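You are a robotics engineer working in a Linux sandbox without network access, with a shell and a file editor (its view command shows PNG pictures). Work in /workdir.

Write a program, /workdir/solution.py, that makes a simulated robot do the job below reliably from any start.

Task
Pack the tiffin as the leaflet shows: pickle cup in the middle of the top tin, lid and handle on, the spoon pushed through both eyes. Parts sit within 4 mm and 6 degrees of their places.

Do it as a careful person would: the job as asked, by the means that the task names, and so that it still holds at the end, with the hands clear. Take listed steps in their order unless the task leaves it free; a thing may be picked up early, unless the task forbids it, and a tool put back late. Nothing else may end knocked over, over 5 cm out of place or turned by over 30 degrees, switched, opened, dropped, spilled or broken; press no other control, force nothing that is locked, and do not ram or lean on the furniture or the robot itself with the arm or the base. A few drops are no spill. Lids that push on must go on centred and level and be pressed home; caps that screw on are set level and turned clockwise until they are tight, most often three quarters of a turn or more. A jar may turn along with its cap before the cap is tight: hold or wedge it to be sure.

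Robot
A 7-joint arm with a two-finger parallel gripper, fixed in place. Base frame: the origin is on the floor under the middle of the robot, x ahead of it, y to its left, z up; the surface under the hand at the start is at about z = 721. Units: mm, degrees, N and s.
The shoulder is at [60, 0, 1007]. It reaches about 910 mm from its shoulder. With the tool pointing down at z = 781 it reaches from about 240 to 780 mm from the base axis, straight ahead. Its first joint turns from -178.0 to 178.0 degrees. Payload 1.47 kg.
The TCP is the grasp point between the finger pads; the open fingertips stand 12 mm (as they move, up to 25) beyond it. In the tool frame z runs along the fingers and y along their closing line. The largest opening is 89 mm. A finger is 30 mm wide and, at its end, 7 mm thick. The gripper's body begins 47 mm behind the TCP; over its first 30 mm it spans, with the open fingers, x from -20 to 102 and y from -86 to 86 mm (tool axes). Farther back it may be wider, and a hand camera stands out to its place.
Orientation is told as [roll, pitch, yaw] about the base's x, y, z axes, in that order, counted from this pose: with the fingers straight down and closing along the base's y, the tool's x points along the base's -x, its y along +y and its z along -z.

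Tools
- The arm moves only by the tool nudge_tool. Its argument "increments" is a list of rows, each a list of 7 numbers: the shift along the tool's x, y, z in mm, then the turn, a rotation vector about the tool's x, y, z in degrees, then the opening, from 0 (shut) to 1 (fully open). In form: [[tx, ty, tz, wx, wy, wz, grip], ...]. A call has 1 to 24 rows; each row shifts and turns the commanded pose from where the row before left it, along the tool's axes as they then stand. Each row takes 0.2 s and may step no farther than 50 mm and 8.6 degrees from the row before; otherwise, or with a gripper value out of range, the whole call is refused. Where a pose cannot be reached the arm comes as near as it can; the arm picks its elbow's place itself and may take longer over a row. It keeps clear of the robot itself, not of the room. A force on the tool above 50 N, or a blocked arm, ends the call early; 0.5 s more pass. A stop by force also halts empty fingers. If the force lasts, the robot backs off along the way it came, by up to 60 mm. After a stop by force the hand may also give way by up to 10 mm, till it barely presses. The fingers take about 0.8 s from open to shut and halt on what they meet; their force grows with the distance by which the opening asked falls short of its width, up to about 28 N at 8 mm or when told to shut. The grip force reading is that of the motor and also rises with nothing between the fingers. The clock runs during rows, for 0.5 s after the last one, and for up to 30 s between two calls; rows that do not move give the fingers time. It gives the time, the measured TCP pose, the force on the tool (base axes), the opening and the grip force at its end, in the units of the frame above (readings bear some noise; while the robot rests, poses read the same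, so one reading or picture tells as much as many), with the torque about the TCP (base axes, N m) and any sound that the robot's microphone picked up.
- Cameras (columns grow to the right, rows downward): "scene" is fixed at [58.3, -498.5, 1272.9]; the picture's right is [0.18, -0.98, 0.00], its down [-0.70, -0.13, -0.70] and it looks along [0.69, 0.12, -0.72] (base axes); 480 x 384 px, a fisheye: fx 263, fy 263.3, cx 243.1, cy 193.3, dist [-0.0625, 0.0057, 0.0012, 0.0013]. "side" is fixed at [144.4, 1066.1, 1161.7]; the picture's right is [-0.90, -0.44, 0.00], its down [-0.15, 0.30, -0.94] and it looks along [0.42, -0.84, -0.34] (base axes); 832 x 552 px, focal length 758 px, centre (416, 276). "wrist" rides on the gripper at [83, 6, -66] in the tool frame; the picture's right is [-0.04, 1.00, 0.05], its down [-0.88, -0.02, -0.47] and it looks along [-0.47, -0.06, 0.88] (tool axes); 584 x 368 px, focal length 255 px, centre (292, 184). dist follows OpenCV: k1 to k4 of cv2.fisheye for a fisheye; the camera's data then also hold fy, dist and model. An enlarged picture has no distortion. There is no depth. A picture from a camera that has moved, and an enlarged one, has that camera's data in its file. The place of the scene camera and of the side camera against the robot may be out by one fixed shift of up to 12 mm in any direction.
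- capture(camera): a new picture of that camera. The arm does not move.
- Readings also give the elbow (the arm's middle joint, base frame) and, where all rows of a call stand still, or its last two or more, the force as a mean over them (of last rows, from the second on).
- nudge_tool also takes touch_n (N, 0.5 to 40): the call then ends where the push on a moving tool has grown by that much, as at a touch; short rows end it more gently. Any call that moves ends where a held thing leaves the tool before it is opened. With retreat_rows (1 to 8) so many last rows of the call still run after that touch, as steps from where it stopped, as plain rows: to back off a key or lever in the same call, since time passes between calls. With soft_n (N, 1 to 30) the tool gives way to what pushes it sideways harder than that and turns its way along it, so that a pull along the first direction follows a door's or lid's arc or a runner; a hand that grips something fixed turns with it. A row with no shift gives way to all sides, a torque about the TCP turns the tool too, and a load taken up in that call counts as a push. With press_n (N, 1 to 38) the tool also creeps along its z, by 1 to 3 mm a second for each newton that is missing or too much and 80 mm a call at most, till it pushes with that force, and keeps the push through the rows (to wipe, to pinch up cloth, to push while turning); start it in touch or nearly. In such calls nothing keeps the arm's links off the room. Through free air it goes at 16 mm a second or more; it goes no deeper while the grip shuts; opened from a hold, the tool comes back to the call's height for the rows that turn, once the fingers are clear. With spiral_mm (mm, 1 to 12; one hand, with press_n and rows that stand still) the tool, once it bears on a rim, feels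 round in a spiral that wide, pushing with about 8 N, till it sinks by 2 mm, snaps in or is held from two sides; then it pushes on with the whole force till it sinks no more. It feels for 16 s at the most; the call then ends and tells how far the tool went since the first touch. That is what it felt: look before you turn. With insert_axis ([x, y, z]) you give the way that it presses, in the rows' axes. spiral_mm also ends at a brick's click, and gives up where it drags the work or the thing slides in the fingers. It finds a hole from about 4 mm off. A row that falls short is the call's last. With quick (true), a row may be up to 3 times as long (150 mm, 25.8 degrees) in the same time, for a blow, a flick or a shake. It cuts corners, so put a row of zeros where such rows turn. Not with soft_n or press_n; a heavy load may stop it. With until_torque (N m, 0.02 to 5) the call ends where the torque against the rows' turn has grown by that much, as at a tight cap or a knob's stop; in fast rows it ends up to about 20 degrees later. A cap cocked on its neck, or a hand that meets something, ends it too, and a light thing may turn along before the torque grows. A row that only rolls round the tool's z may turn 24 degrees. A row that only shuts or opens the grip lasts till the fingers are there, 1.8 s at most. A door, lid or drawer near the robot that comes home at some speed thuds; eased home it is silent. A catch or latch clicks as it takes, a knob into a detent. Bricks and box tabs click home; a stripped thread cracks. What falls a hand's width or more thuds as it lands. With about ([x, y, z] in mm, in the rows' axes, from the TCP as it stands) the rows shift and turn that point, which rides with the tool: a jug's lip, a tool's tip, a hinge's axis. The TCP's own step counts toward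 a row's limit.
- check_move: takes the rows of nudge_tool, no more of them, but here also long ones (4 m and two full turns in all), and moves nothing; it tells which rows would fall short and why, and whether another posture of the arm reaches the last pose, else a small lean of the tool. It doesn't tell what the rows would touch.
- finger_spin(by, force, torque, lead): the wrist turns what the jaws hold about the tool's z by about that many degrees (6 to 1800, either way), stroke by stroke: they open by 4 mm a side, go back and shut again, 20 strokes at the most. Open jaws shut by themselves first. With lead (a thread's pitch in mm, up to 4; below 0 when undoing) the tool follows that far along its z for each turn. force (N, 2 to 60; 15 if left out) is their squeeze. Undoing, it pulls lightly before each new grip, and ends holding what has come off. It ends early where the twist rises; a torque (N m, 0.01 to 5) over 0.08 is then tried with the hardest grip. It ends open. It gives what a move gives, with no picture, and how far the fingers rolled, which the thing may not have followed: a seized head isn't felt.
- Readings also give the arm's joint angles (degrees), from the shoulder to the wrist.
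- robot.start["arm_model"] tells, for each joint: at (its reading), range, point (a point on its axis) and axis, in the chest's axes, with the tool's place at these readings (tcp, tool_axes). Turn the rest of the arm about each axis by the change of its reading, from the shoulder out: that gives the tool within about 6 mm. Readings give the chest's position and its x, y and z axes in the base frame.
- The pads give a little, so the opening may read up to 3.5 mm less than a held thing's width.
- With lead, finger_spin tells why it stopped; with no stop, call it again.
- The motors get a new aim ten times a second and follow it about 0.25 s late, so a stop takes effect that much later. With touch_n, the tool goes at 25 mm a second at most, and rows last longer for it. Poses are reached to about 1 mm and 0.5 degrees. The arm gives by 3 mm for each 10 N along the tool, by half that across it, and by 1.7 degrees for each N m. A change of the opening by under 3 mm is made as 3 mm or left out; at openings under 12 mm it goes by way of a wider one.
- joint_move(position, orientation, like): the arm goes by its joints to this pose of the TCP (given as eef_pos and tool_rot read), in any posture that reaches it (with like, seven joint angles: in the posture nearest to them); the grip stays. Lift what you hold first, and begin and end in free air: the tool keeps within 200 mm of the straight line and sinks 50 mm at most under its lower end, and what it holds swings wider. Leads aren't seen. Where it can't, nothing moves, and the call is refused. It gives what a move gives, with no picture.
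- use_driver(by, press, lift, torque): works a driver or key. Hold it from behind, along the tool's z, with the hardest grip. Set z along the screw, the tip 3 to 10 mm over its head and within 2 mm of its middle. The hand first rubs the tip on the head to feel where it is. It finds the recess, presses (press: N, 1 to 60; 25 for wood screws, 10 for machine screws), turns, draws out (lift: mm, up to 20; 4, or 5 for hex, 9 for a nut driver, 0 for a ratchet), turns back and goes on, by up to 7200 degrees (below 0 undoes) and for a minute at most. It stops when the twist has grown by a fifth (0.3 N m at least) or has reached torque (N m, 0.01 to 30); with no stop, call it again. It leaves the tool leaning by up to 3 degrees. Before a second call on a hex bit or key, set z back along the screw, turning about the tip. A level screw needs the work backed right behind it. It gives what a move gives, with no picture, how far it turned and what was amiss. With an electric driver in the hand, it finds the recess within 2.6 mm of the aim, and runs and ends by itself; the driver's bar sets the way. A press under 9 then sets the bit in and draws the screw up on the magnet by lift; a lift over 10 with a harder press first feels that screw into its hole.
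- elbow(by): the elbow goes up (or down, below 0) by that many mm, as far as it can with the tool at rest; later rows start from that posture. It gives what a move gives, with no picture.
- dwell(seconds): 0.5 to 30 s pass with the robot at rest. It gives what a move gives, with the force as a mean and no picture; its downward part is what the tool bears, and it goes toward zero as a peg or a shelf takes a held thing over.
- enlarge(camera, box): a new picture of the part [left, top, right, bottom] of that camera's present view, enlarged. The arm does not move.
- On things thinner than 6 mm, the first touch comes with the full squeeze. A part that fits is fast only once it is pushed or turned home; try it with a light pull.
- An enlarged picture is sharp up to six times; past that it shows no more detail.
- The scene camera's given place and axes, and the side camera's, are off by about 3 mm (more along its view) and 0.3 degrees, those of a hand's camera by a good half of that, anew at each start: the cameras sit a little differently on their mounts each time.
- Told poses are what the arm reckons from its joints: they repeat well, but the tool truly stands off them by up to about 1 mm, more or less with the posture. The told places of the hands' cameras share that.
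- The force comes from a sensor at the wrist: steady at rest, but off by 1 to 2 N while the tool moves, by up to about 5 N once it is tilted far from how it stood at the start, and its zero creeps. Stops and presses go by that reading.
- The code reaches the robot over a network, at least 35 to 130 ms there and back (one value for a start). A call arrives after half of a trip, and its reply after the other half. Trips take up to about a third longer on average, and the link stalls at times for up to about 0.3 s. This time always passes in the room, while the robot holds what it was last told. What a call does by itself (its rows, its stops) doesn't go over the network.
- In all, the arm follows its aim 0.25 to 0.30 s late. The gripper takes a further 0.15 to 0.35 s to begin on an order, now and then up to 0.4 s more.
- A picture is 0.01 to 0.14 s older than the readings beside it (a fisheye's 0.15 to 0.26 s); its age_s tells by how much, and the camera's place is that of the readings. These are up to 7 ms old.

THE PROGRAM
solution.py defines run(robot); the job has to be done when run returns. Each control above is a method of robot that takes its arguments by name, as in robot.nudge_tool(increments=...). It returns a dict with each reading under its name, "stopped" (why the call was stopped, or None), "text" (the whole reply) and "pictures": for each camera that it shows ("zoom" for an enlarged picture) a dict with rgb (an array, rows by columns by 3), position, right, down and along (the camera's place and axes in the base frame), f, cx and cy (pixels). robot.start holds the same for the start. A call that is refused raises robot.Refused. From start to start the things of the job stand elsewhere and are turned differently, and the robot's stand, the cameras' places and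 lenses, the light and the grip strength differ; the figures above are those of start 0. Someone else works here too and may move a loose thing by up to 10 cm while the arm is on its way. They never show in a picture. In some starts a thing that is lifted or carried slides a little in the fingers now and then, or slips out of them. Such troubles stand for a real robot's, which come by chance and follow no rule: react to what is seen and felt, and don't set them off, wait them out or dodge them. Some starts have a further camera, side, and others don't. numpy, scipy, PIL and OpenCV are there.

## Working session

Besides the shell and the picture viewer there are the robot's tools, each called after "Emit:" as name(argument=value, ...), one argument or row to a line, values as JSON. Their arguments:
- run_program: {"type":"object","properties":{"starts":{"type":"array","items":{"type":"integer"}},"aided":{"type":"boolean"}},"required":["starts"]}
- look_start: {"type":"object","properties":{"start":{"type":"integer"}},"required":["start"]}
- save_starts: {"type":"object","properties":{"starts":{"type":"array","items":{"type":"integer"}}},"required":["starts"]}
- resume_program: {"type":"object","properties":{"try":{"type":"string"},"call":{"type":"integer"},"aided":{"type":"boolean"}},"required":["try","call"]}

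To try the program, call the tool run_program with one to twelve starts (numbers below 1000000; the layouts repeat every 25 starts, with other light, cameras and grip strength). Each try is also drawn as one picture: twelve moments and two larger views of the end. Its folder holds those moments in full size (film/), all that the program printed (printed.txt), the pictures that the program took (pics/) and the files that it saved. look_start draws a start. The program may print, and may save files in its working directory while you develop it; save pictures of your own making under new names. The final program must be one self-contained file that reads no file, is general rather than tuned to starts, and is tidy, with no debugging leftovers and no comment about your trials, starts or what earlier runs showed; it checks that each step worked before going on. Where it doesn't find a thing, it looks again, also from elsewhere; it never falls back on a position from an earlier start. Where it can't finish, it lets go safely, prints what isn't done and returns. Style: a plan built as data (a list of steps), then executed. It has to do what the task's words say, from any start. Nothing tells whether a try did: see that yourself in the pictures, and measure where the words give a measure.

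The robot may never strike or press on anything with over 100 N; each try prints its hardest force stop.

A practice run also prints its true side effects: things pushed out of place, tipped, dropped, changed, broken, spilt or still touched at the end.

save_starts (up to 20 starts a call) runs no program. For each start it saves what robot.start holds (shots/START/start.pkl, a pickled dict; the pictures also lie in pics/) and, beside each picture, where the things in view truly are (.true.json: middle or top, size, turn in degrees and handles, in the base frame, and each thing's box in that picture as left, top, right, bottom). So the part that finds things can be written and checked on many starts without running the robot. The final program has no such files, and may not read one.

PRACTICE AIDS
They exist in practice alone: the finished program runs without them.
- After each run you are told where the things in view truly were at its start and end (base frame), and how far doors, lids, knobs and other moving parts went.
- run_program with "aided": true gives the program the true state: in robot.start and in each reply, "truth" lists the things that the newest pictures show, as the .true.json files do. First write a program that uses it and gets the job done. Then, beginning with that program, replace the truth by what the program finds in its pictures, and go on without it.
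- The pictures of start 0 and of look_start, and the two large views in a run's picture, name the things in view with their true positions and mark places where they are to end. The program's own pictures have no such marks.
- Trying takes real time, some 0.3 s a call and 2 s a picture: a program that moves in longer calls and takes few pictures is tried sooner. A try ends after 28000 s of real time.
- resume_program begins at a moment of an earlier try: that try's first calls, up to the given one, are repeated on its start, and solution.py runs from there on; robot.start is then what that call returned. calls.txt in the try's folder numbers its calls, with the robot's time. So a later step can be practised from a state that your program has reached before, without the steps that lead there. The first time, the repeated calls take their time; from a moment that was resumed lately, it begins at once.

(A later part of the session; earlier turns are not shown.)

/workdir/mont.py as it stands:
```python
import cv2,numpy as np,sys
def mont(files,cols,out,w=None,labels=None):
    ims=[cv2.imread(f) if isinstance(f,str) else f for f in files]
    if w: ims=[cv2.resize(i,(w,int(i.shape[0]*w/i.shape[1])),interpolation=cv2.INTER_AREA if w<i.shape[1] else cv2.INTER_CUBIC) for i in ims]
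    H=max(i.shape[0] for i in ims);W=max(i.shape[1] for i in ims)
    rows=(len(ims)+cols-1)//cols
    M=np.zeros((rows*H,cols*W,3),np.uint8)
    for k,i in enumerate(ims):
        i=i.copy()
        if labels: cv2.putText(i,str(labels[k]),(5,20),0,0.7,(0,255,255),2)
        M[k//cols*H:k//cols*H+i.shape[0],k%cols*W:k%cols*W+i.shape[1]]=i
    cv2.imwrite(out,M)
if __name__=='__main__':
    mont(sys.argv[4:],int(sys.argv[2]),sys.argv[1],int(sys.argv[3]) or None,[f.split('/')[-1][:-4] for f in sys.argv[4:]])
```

View /workdir/v/a.png

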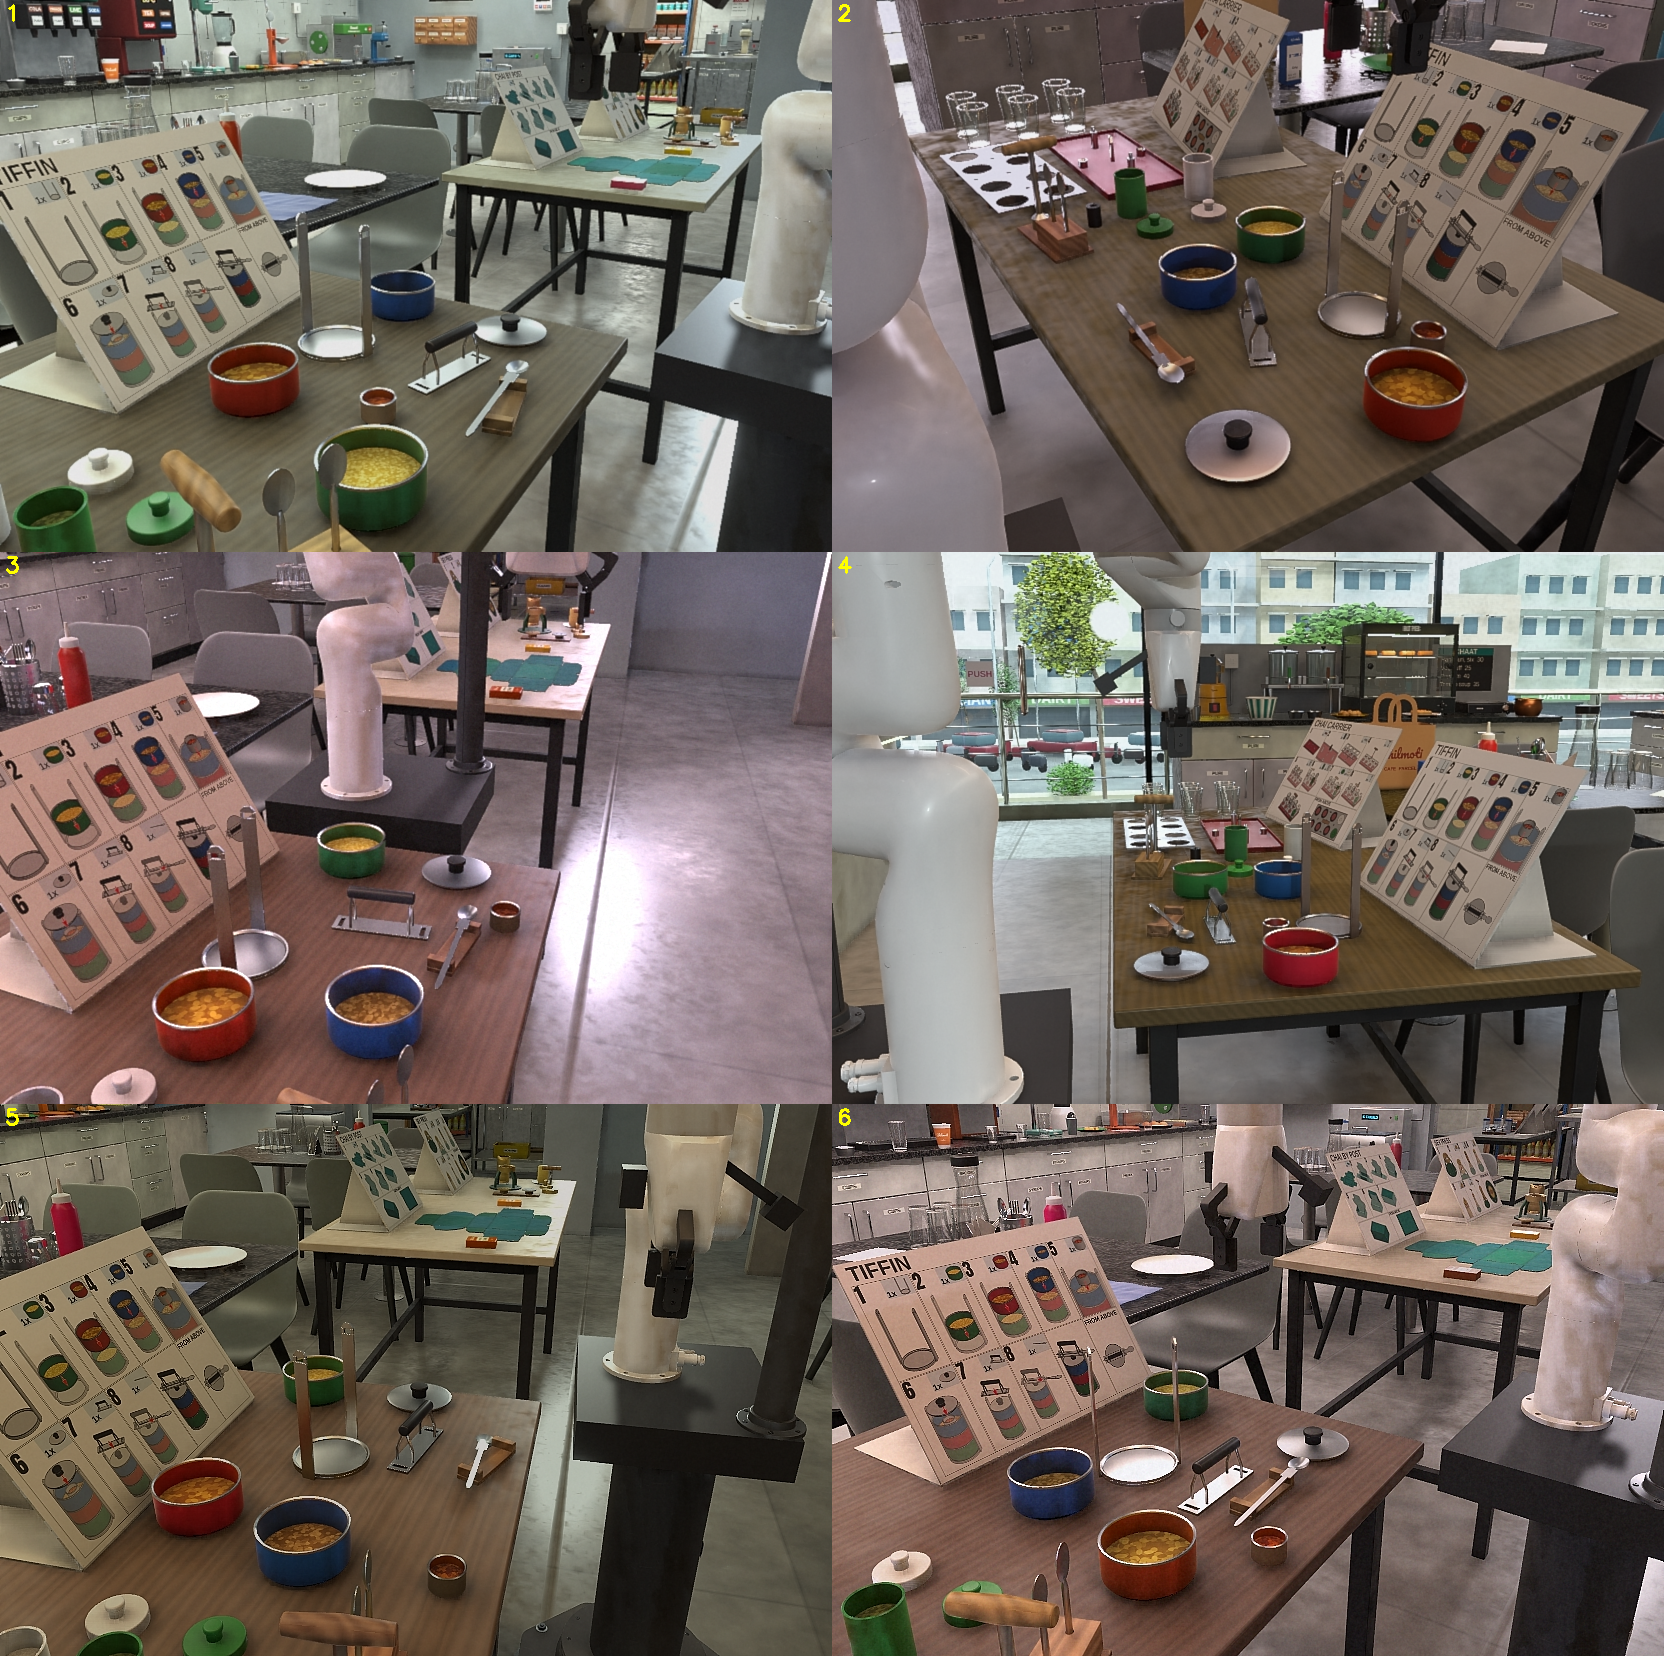

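View /workdir/v/b.png

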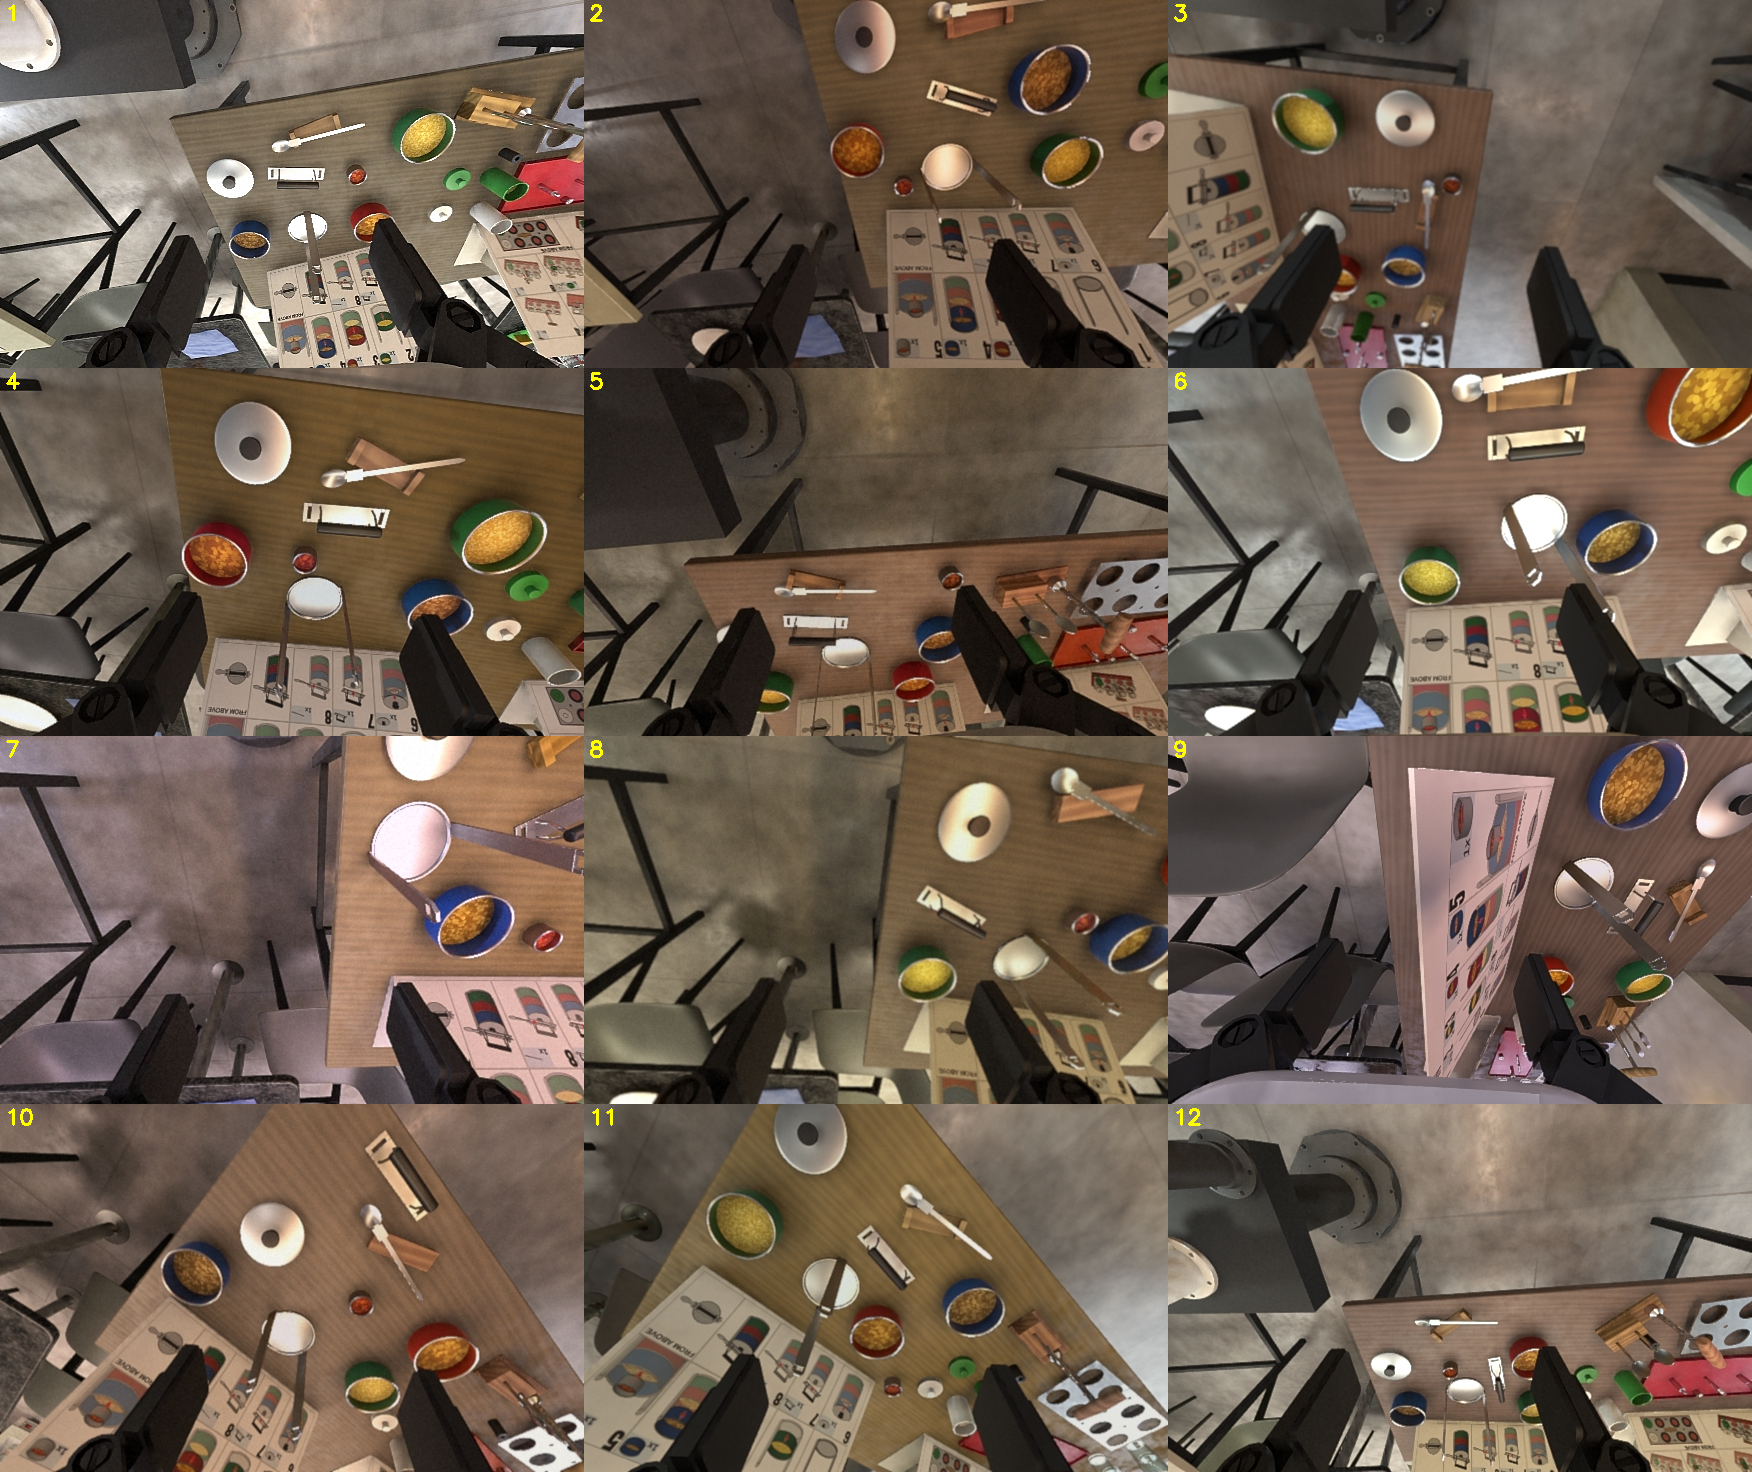

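```bash
cd /workdir; python3 -c "
from mont import *
mont([f'shots/{s}/pics/000_side.png' for s in range(7,25)],3,'v/a.png',w=600,labels=range(7,25))
mont([f'shots/{s}/pics/000_scene.png' for s in range(1,25)],5,'v/b.png',w=380,labels=range(1,25))
"
cat > solution.py <<'E'
import numpy as np
def run(robot):
    for b in [(0,120,200,300),(150,120,350,300),(30,270,230,420),(180,220,340,350),(350,222,440,290),(350,340,445,410),(390,370,480,475),(455,380,545,475),(505,325,595,380),(265,325,320,370),(270,400,390,510)]:
        r=robot.enlarge(camera='side',box=list(b))
    print(r['text'])
    print({k:(v if k!='rgb' else v.shape) for k,v in r['pictures']['zoom'].items()})
    for b in [(340,155,490,245),(340,160,410,200),(370,195,465,245)]:
        r=robot.enlarge(camera='wrist',box=list(b))
        print({k:(v if k!='rgb' else v.shape) for k,v in r['pictures']['zoom'].items()})
    print(r.keys())
    print(r.get('truth'))
    r=robot.nudge_tool(increments=[[0,0,-10,0,0,0,1]])
    print(r['text']); print(r.keys(), r['pictures'].keys())
    r=robot.check_move(increments=[[0,0,-10,0,0,0,1],[-600,0,0,0,0,0,1]])
    print(r)
    r=robot.capture(camera='wrist')
    print(r['text']); print(r.keys(), r['pictures'].keys())
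E
```

```text
(no output)
```

View /workdir/v/a.png

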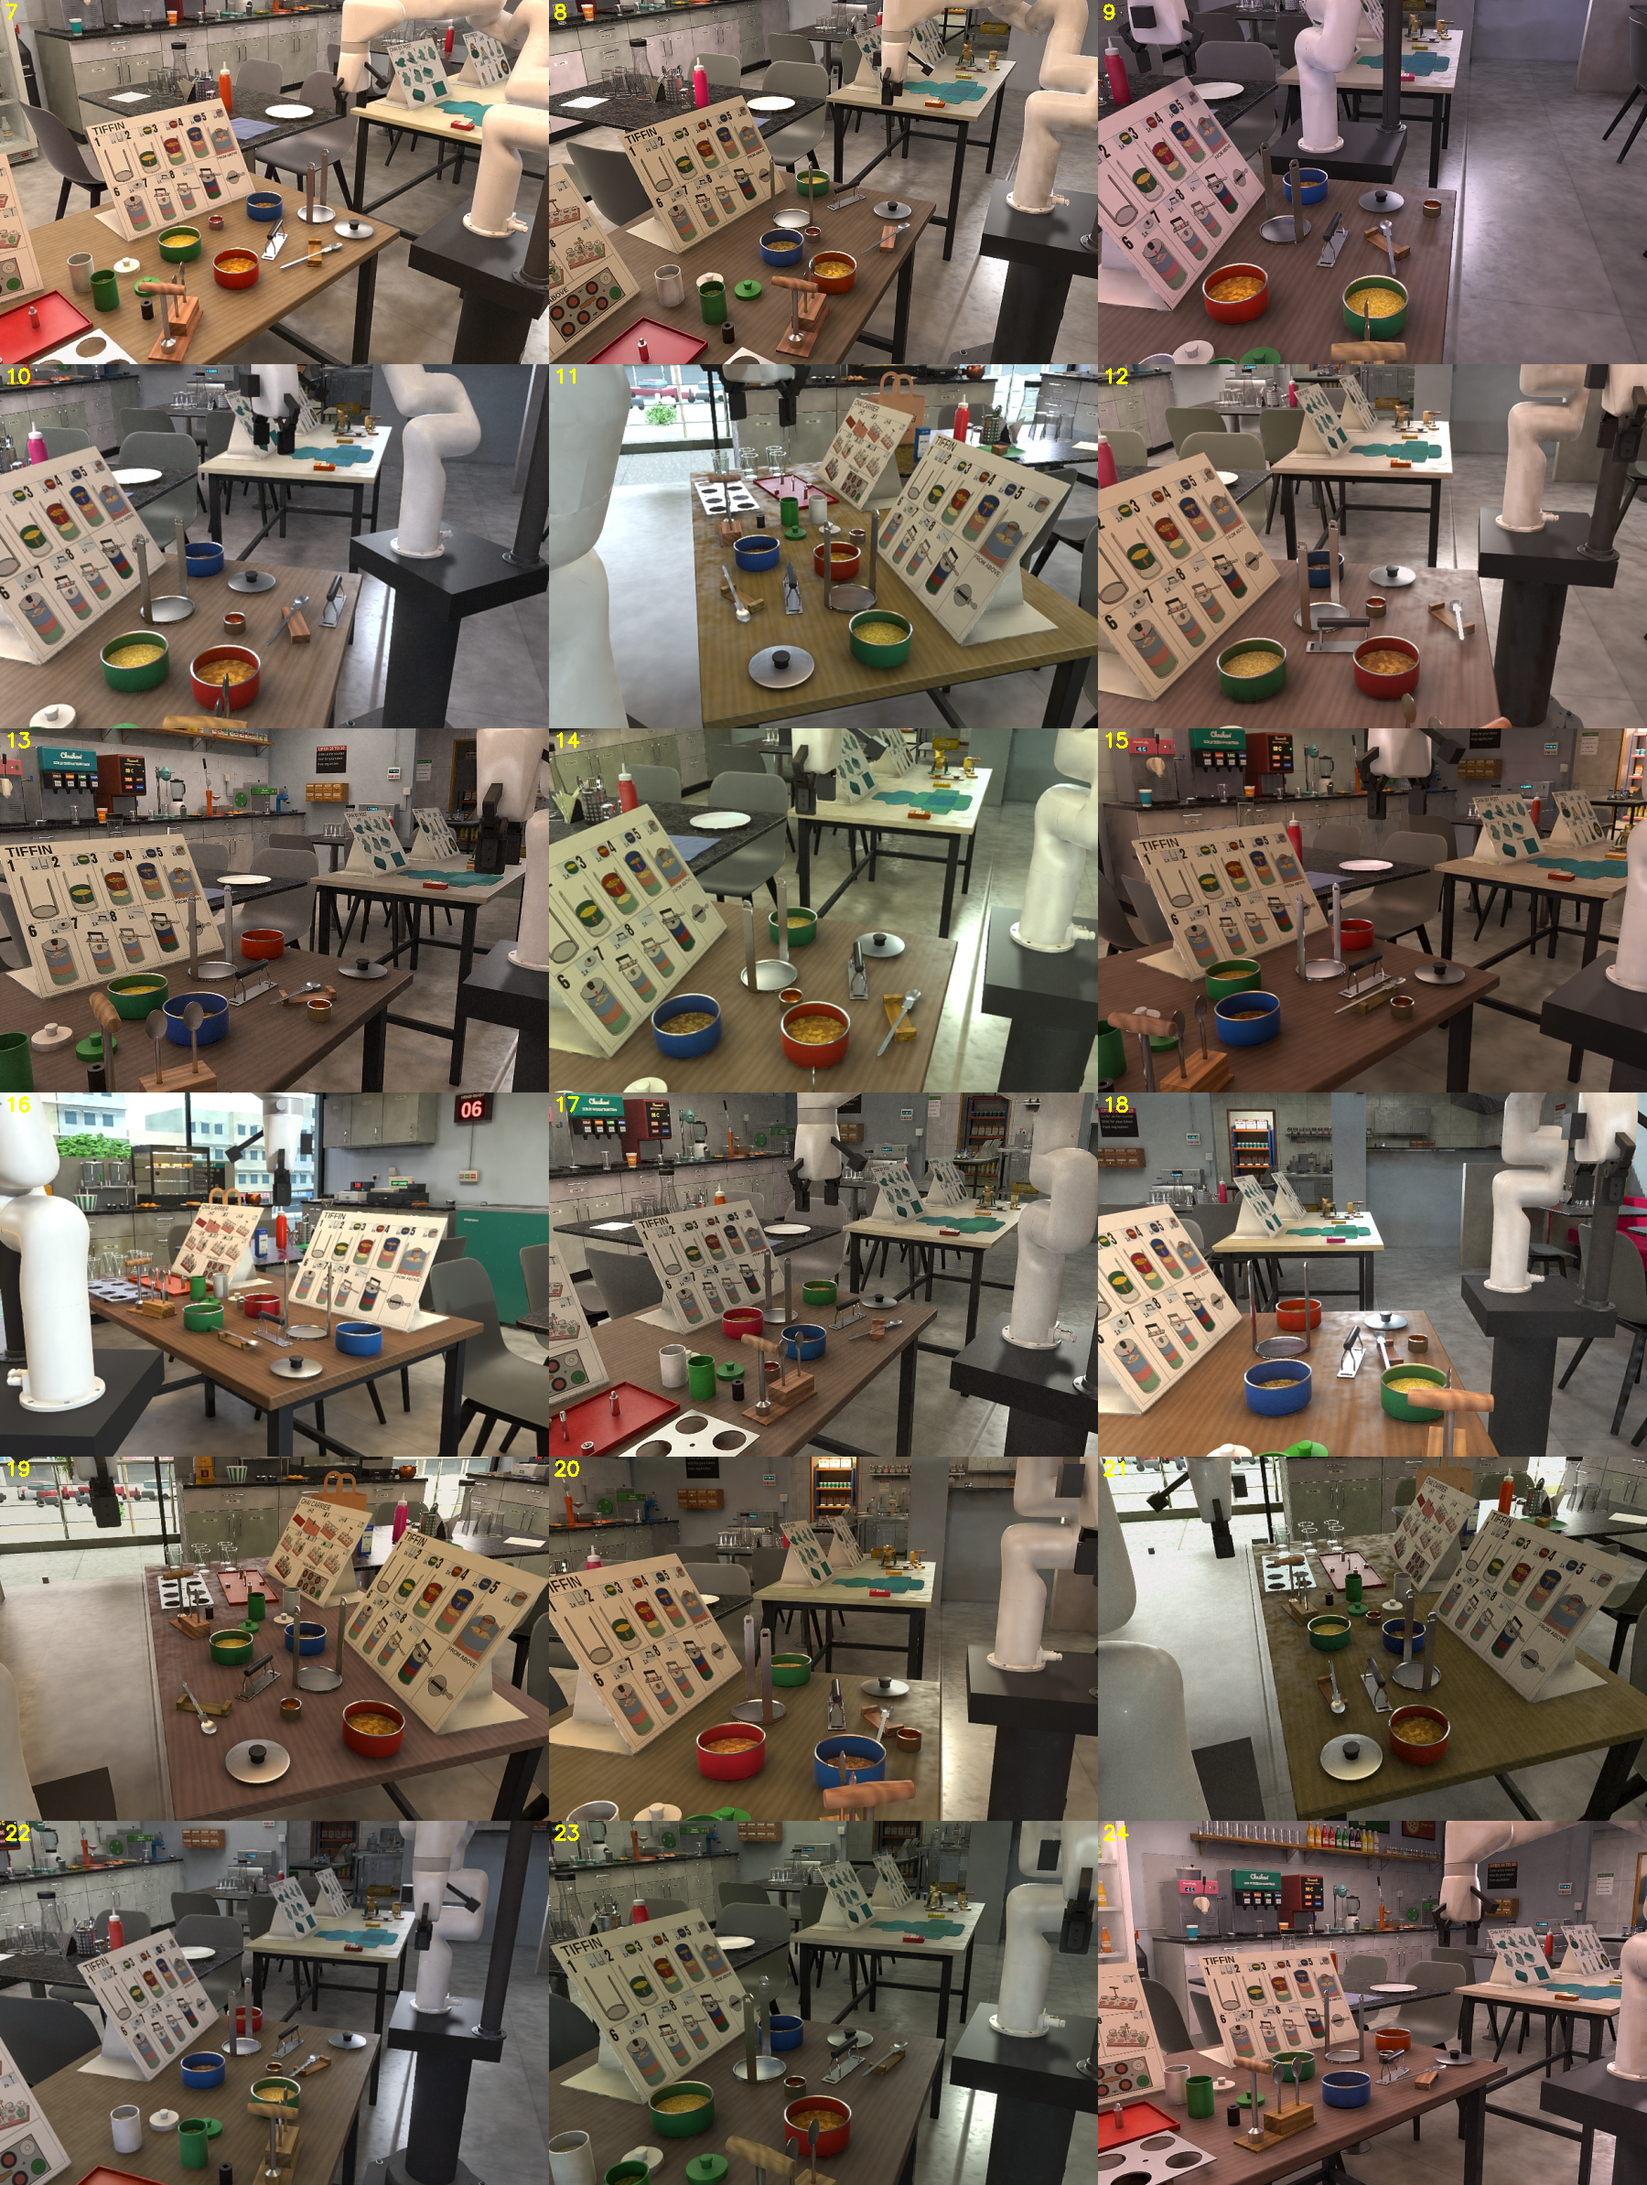

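View /workdir/v/b.png

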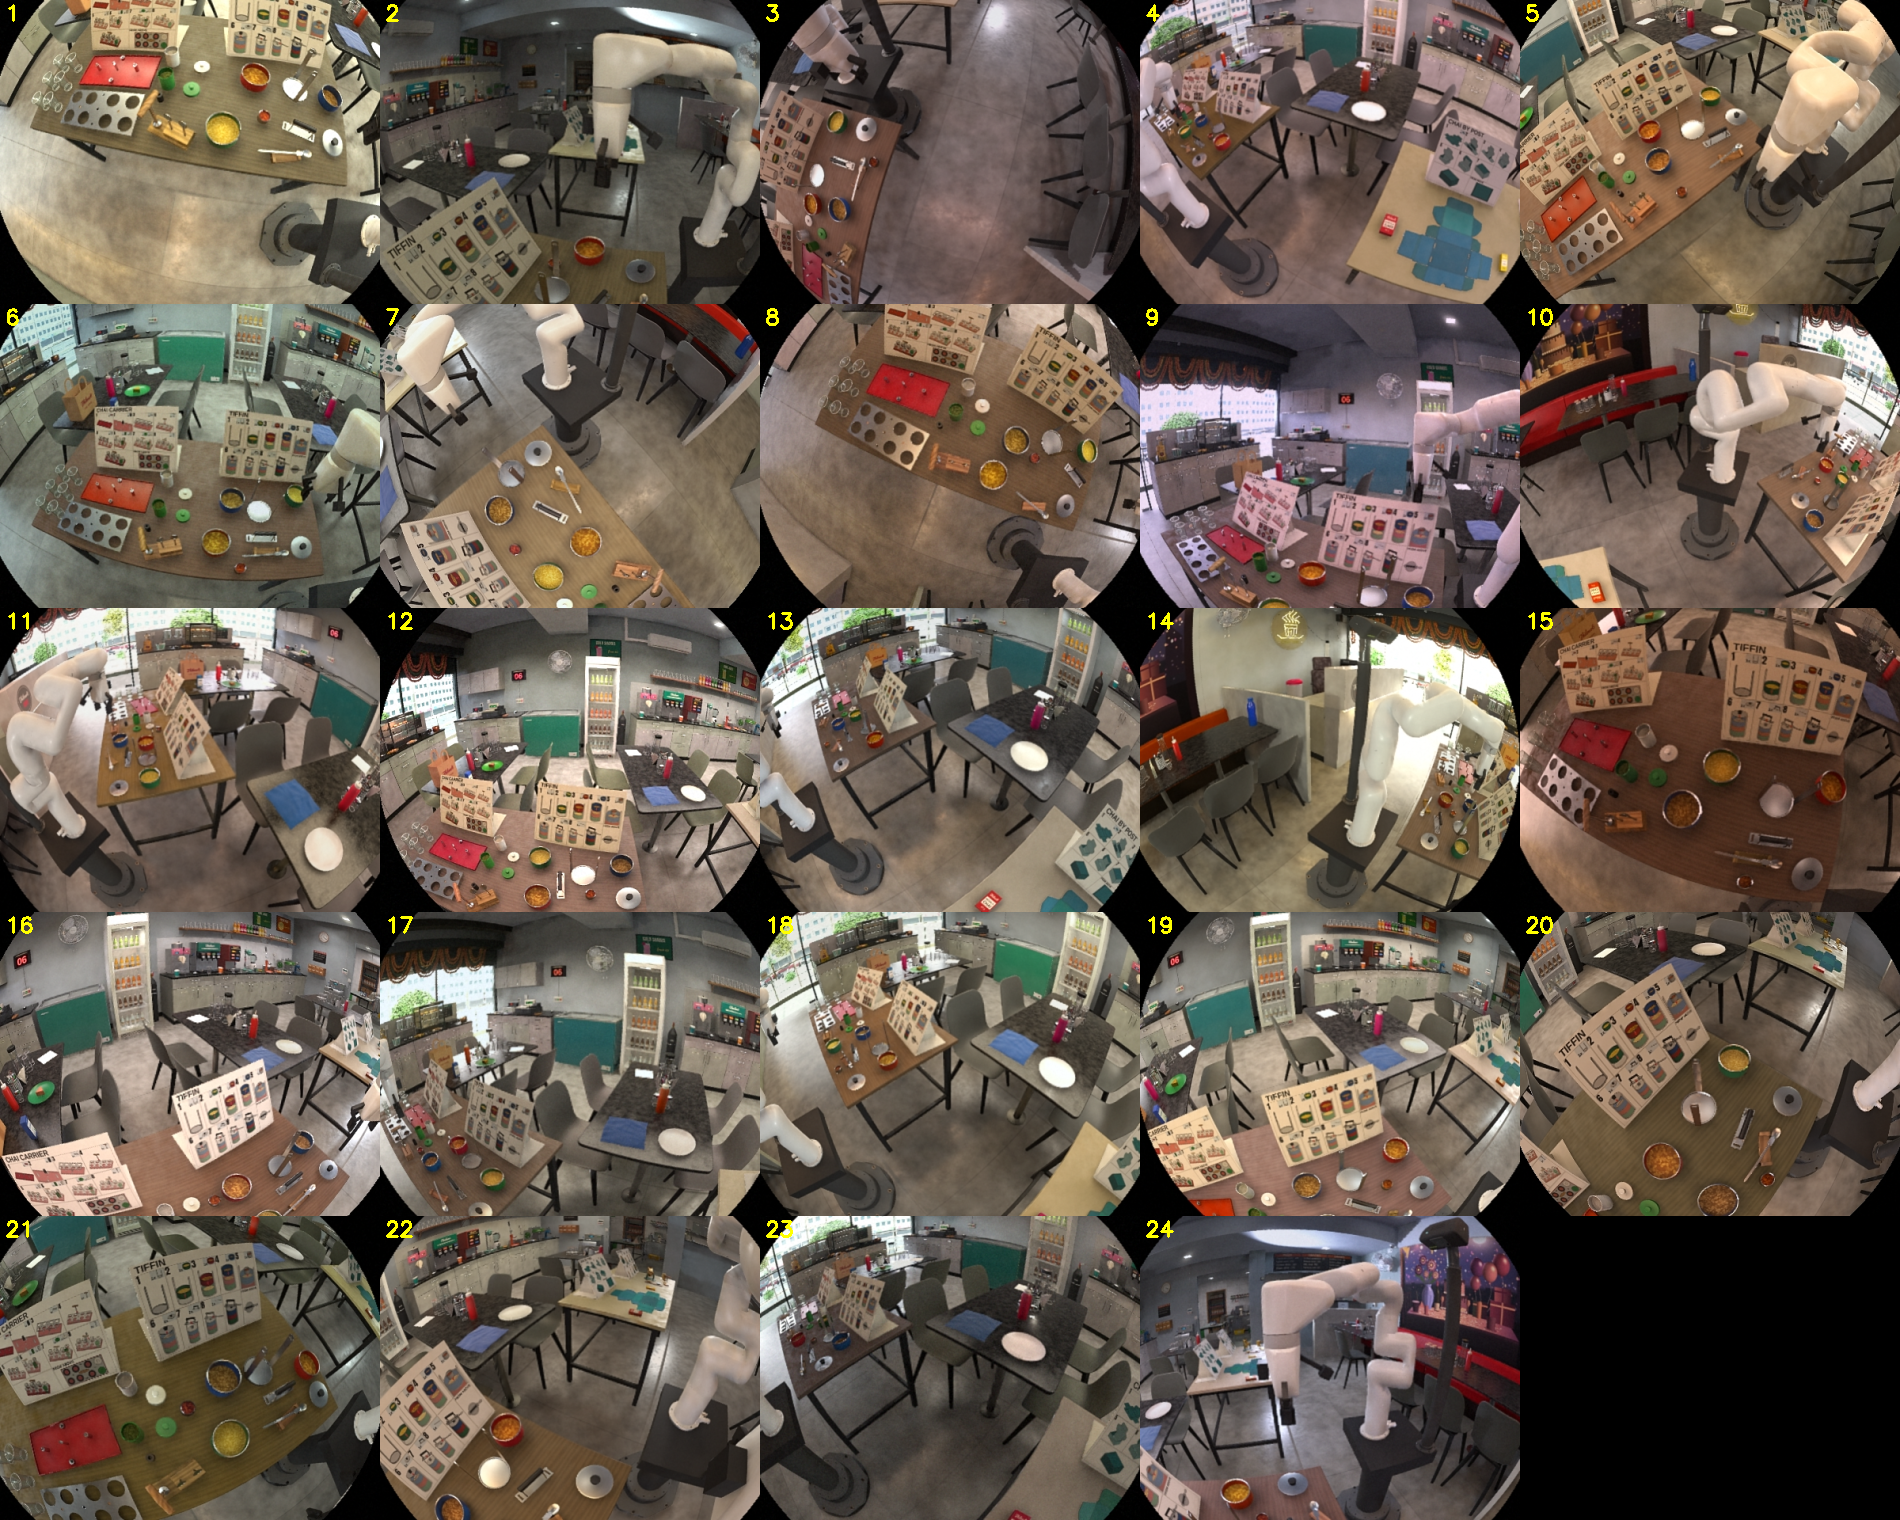

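Emit:
run_program(
  starts=[0],
  aided=true,
)

```text
start 0: the program ran to its end; ended at 2 s after 17 calls; force stops 0; side effects: none; picture: runs/003_start0/film.png
truly, at the start (base frame, mm): tiffin frame middle [535.0, 332.0, 809.0], turned -90.0 degrees; green tiffin tin middle [496.0, 540.0, 745.0], turned -20.0 degrees; red tiffin tin middle [602.0, 172.0, 745.0], turned -21.0 degrees; blue tiffin tin middle [647.0, 468.0, 745.0], turned -45.0 degrees; pickle cup middle [684.0, 337.0, 734.0], turned 84.0 degrees; tiffin lid middle [383.0, 184.0, 735.0], turned 161.0 degrees; tiffin handle middle [431.0, 429.0, 750.0], turned -94.0 degrees; locking spoon middle [369.0, 407.0, 739.0], turned -92.0 degrees; spoon rest middle [369.0, 395.0, 730.0], turned -92.0 degrees
truly, at the end (base frame, mm): tiffin frame middle [535.0, 332.0, 809.0], turned -90.0 degrees; green tiffin tin middle [496.0, 540.0, 745.0], turned -20.0 degrees; red tiffin tin middle [602.0, 172.0, 745.0], turned -21.0 degrees; blue tiffin tin middle [647.0, 468.0, 745.0], turned -45.0 degrees; pickle cup middle [684.0, 337.0, 734.0], turned 84.0 degrees; tiffin lid middle [383.0, 184.0, 735.0], turned 161.0 degrees; tiffin handle middle [431.0, 429.0, 750.0], turned -94.0 degrees; locking spoon middle [369.0, 407.0, 739.0], turned -92.0 degrees; spoon rest middle [369.0, 395.0, 730.0], turned -92.0 degrees
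t', 'centre': [369.0, 395.0, 730.0], 'size': [100.0, 32.0, 18.0], 'yaw': -92.0, 'tilt': 0, 'foot_top_z': [721.0, 739.0]}]
time: 1.6
eef_pos: [278.5, 257.6, 1014.2]
tool_rot: [0.1, -0.2, 0.1]
contact_force: [0.1, 0.1, 0.0]
moment: [-0.02, 0.02, -0.01]
opening: 88.8
grasp_force: 0.0
joint angles: [49.2, -27.5, 0.4, 135.2, 0.2, 72.1, -130.5]
elbow: [1.9, -67.1, 1290.9]
joints allow a turn about the tool's z of: [270.0, -50.0]
chest position: [0.2, 0.1, 1007.0]
chest axes: [[1.0, 0.0, 0.0], [0.0, 1.0, 0.0], [0.0, 0.0, 1.0]]
dict_keys(['stopped', 'text', 'time', 'eef_pos', 'tool_rot', 'contact_force', 'moment', 'opening', 'grasp_force', 'joint angles', 'elbow', "joints allow a turn about the tool's z of", 'chest position', 'chest axes', 'truth', 'pictures']) dict_keys([])
{'stopped': None, 'text': 'would fall short: row 2 (row 2: the arm is stretched; short by 201.0 mm and 0.0 degrees; no clear posture reaches the last pose from here)', 'would fall short': 'row 2 (row 2: the arm is stretched; short by 201.0 mm and 0.0 degrees; no clear posture reaches the last pose from here)', 'truth': [{'name': 'tiffin frame', 'centre': [535.0, 332.0, 809.0], 'size': [110.0, 102.0, 176.0], 'yaw': -90.0, 'tilt': 0, 'foot_top_z': [721.0, 897.0]}, {'name': 'green tiffin tin', 'centre': [496.0, 540.0, 745.0], 'size': [100.0, 100.0, 48.0], 'yaw': -20.0, 'tilt': 0, 'foot_top_z': [721.0, 769.0]}, {'name': 'red tiffin tin', 'centre': [602.0, 172.0, 745.0], 'size': [100.0, 100.0, 48.0], 'yaw': -21.0, 'tilt': 0, 'foot_top_z': [721.0, 769.0]}, {'name': 'blue tiffin tin', 'centre': [647.0, 468.0, 745.0], 'size': [100.0, 100.0, 48.0], 'yaw': -45.0, 'tilt': 0, 'foot_top_z': [721.0, 769.0]}, {'name': 'pickle cup', 'centre': [684.0, 337.0, 734.0], 'size': [40.0, 40.0, 26.0], 'yaw': 84.0, 'tilt': 0, 'foot_top_z':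 [721.0, 747.0]}, {'name': 'tiffin lid', 'centre': [383.0, 184.0, 735.0], 'size': [100.0, 100.0, 27.0], 'yaw': 161.0, 'tilt': 0, 'foot_top_z': [721.0, 748.0]}, {'name': 'tiffin handle', 'centre': [431.0, 429.0, 750.0], 'size': [125.0, 30.0, 58.0], 'yaw': -94.0, 'tilt': 0, 'foot_top_z': [721.0, 779.0]}, {'name': 'locking spoon', 'centre': [369.0, 407.0, 739.0], 'size': [184.0, 24.0, 6.0], 'yaw': -92.0, 'tilt': 0, 'foot_top_z': [736.0, 742.0]}, {'name': 'spoon rest', 'centre': [369.0, 395.0, 730.0], 'size': [100.0, 32.0, 18.0], 'yaw': -92.0, 'tilt': 0, 'foot_top_z': [721.0, 739.0]}], 'pictures': {}}
taken
dict_keys(['stopped', 'text', 'taken', 'truth', 'pictures']) dict_keys(['wrist'])
```

```bash
cd /workdir; ls runs/003_start0 runs/003_start0/pics | head -60; head -c 2500 runs/003_start0/printed.txt; python3 mont.py v/a.png 2 800 $(ls runs/003_start0/pics/*zoom*.png | head -4);  python3 mont.py v/b.png 4 480 $(ls runs/003_start0/pics/*zoom*.png | tail -n +5)
```

```text
runs/003_start0:
calls.txt
film
film.png
pics
printed.txt
solution.py

runs/003_start0/pics:
000_scene.json
000_scene.png
000_side.json
000_side.png
000_wrist.json
000_wrist.png
001_zoom.json
001_zoom.png
002_zoom.json
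002_zoom.png
003_zoom.json
003_zoom.png
004_zoom.json
004_zoom.png
005_zoom.json
005_zoom.png
006_zoom.json
006_zoom.png
007_zoom.json
007_zoom.png
008_zoom.json
008_zoom.png
009_zoom.json
009_zoom.png
010_zoom.json
010_zoom.png
011_zoom.json
011_zoom.png
012_zoom.json
012_zoom.png
013_zoom.json
013_zoom.png
014_zoom.json
014_zoom.png
017_wrist.json
017_wrist.png
5.02 times; it has an f, cx and cy of its own
{'position': array([ 144.4, 1066.1, 1161.7]), 'right': array([-0.8971, -0.4418,  0.    ]), 'down': array([-0.1492,  0.3028, -0.9413]), 'along': array([ 0.4159, -0.8444, -0.3376]), 'f': 3805.3, 'cx': 847.6, 'cy': -622.3, 'age_s': 0.032, 'rgb': (552, 832, 3)}
{'position': array([ 195.3,  264.5, 1071.2]), 'right': array([ 0.0435,  0.9981, -0.0442]), 'down': array([ 0.8836, -0.0179,  0.468 ]), 'along': array([ 0.4662, -0.0594, -0.8826]), 'f': 994.2, 'cx': -186.9, 'cy': 121.7, 'age_s': 0.026, 'rgb': (368, 584, 3)}
{'position': array([ 195.3,  264.5, 1071.2]), 'right': array([ 0.0435,  0.9981, -0.0442]), 'down': array([ 0.8836, -0.0179,  0.468 ]), 'along': array([ 0.4662, -0.0594, -0.8826]), 'f': 2130.4, 'cx': -400.5, 'cy': 217.4, 'age_s': 0.019, 'rgb': (368, 584, 3)}
{'position': array([ 195.3,  264.5, 1071.2]), 'right': array([ 0.0435,  0.9981, -0.0441]), 'down': array([ 0.8836, -0.0179,  0.468 ]), 'along': array([ 0.4662, -0.0594, -0.8826]), 'f': 1569.8, 'cx': -479.5, 'cy': -37.3, 'age_s': 0.036, 'rgb': (368, 584, 3)}
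dict_keys(['stopped', 'text', '6.15 times; it has an f, cx and cy of its own', 'truth', 'pictures'])
[{'name': 'tiffin frame', 'centre': [535.0, 332.0, 809.0], 'size': [110.0, 102.0, 176.0], 'yaw': -90.0, 'tilt': 0, 'foot_top_z': [721.0, 897.0]}, {'name': 'green tiffin tin', 'centre': [496.0, 540.0, 745.0], 'size': [100.0, 100.0, 48.0], 'yaw': -20.0, 'tilt': 0, 'foot_top_z': [721.0, 769.0]}, {'name': 'red tiffin tin', 'centre': [602.0, 172.0, 745.0], 'size': [100.0, 100.0, 48.0], 'yaw': -21.0, 'tilt': 0, 'foot_top_z': [721.0, 769.0]}, {'name': 'blue tiffin tin', 'centre': [647.0, 468.0, 745.0], 'size': [100.0, 100.0, 48.0], 'yaw': -45.0, 'tilt': 0, 'foot_top_z': [721.0, 769.0]}, {'name': 'pickle cup', 'centre': [684.0, 337.0, 734.0], 'size': [40.0, 40.0, 26.0], 'yaw': 84.0, 'tilt': 0, 'foot_top_z': [721.0, 747.0]}, {'name': 'tiffin lid', 'centre': [383.0, 184.0, 735.0], 'size': [100.0, 100.0, 27.0], 'yaw': 161.0, 'tilt': 0, 'foot_top_z': [721.0, 748.0]}, {'name': 'tiffin handle', 'centre': [431.0, 429.0, 750.0], 'size': [125.0, 30.0, 58.0], 'yaw': -94.0, 'tilt': 0, 'foot_top_z': [721.0, 779.0]}, {'name': 'locking spoon', 'centre': [369.0, 407.0, 739.0], 'size': [184.0, 24.0, 6.0], 'yaw': -92.0, 'tilt': 0, 'foot_top_z': [736.0, 742.0]}, {'name': 'spoon rest', 'centre': [369.0, 395.0, 730.0], 'size': [100.0, 32.0, 18.0], 'yaw': -92.0, 'tilt': 0, 'foot_top_z': [721.0, 739.0]}]
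time: 1.6
eef_pos: [278.5,
```

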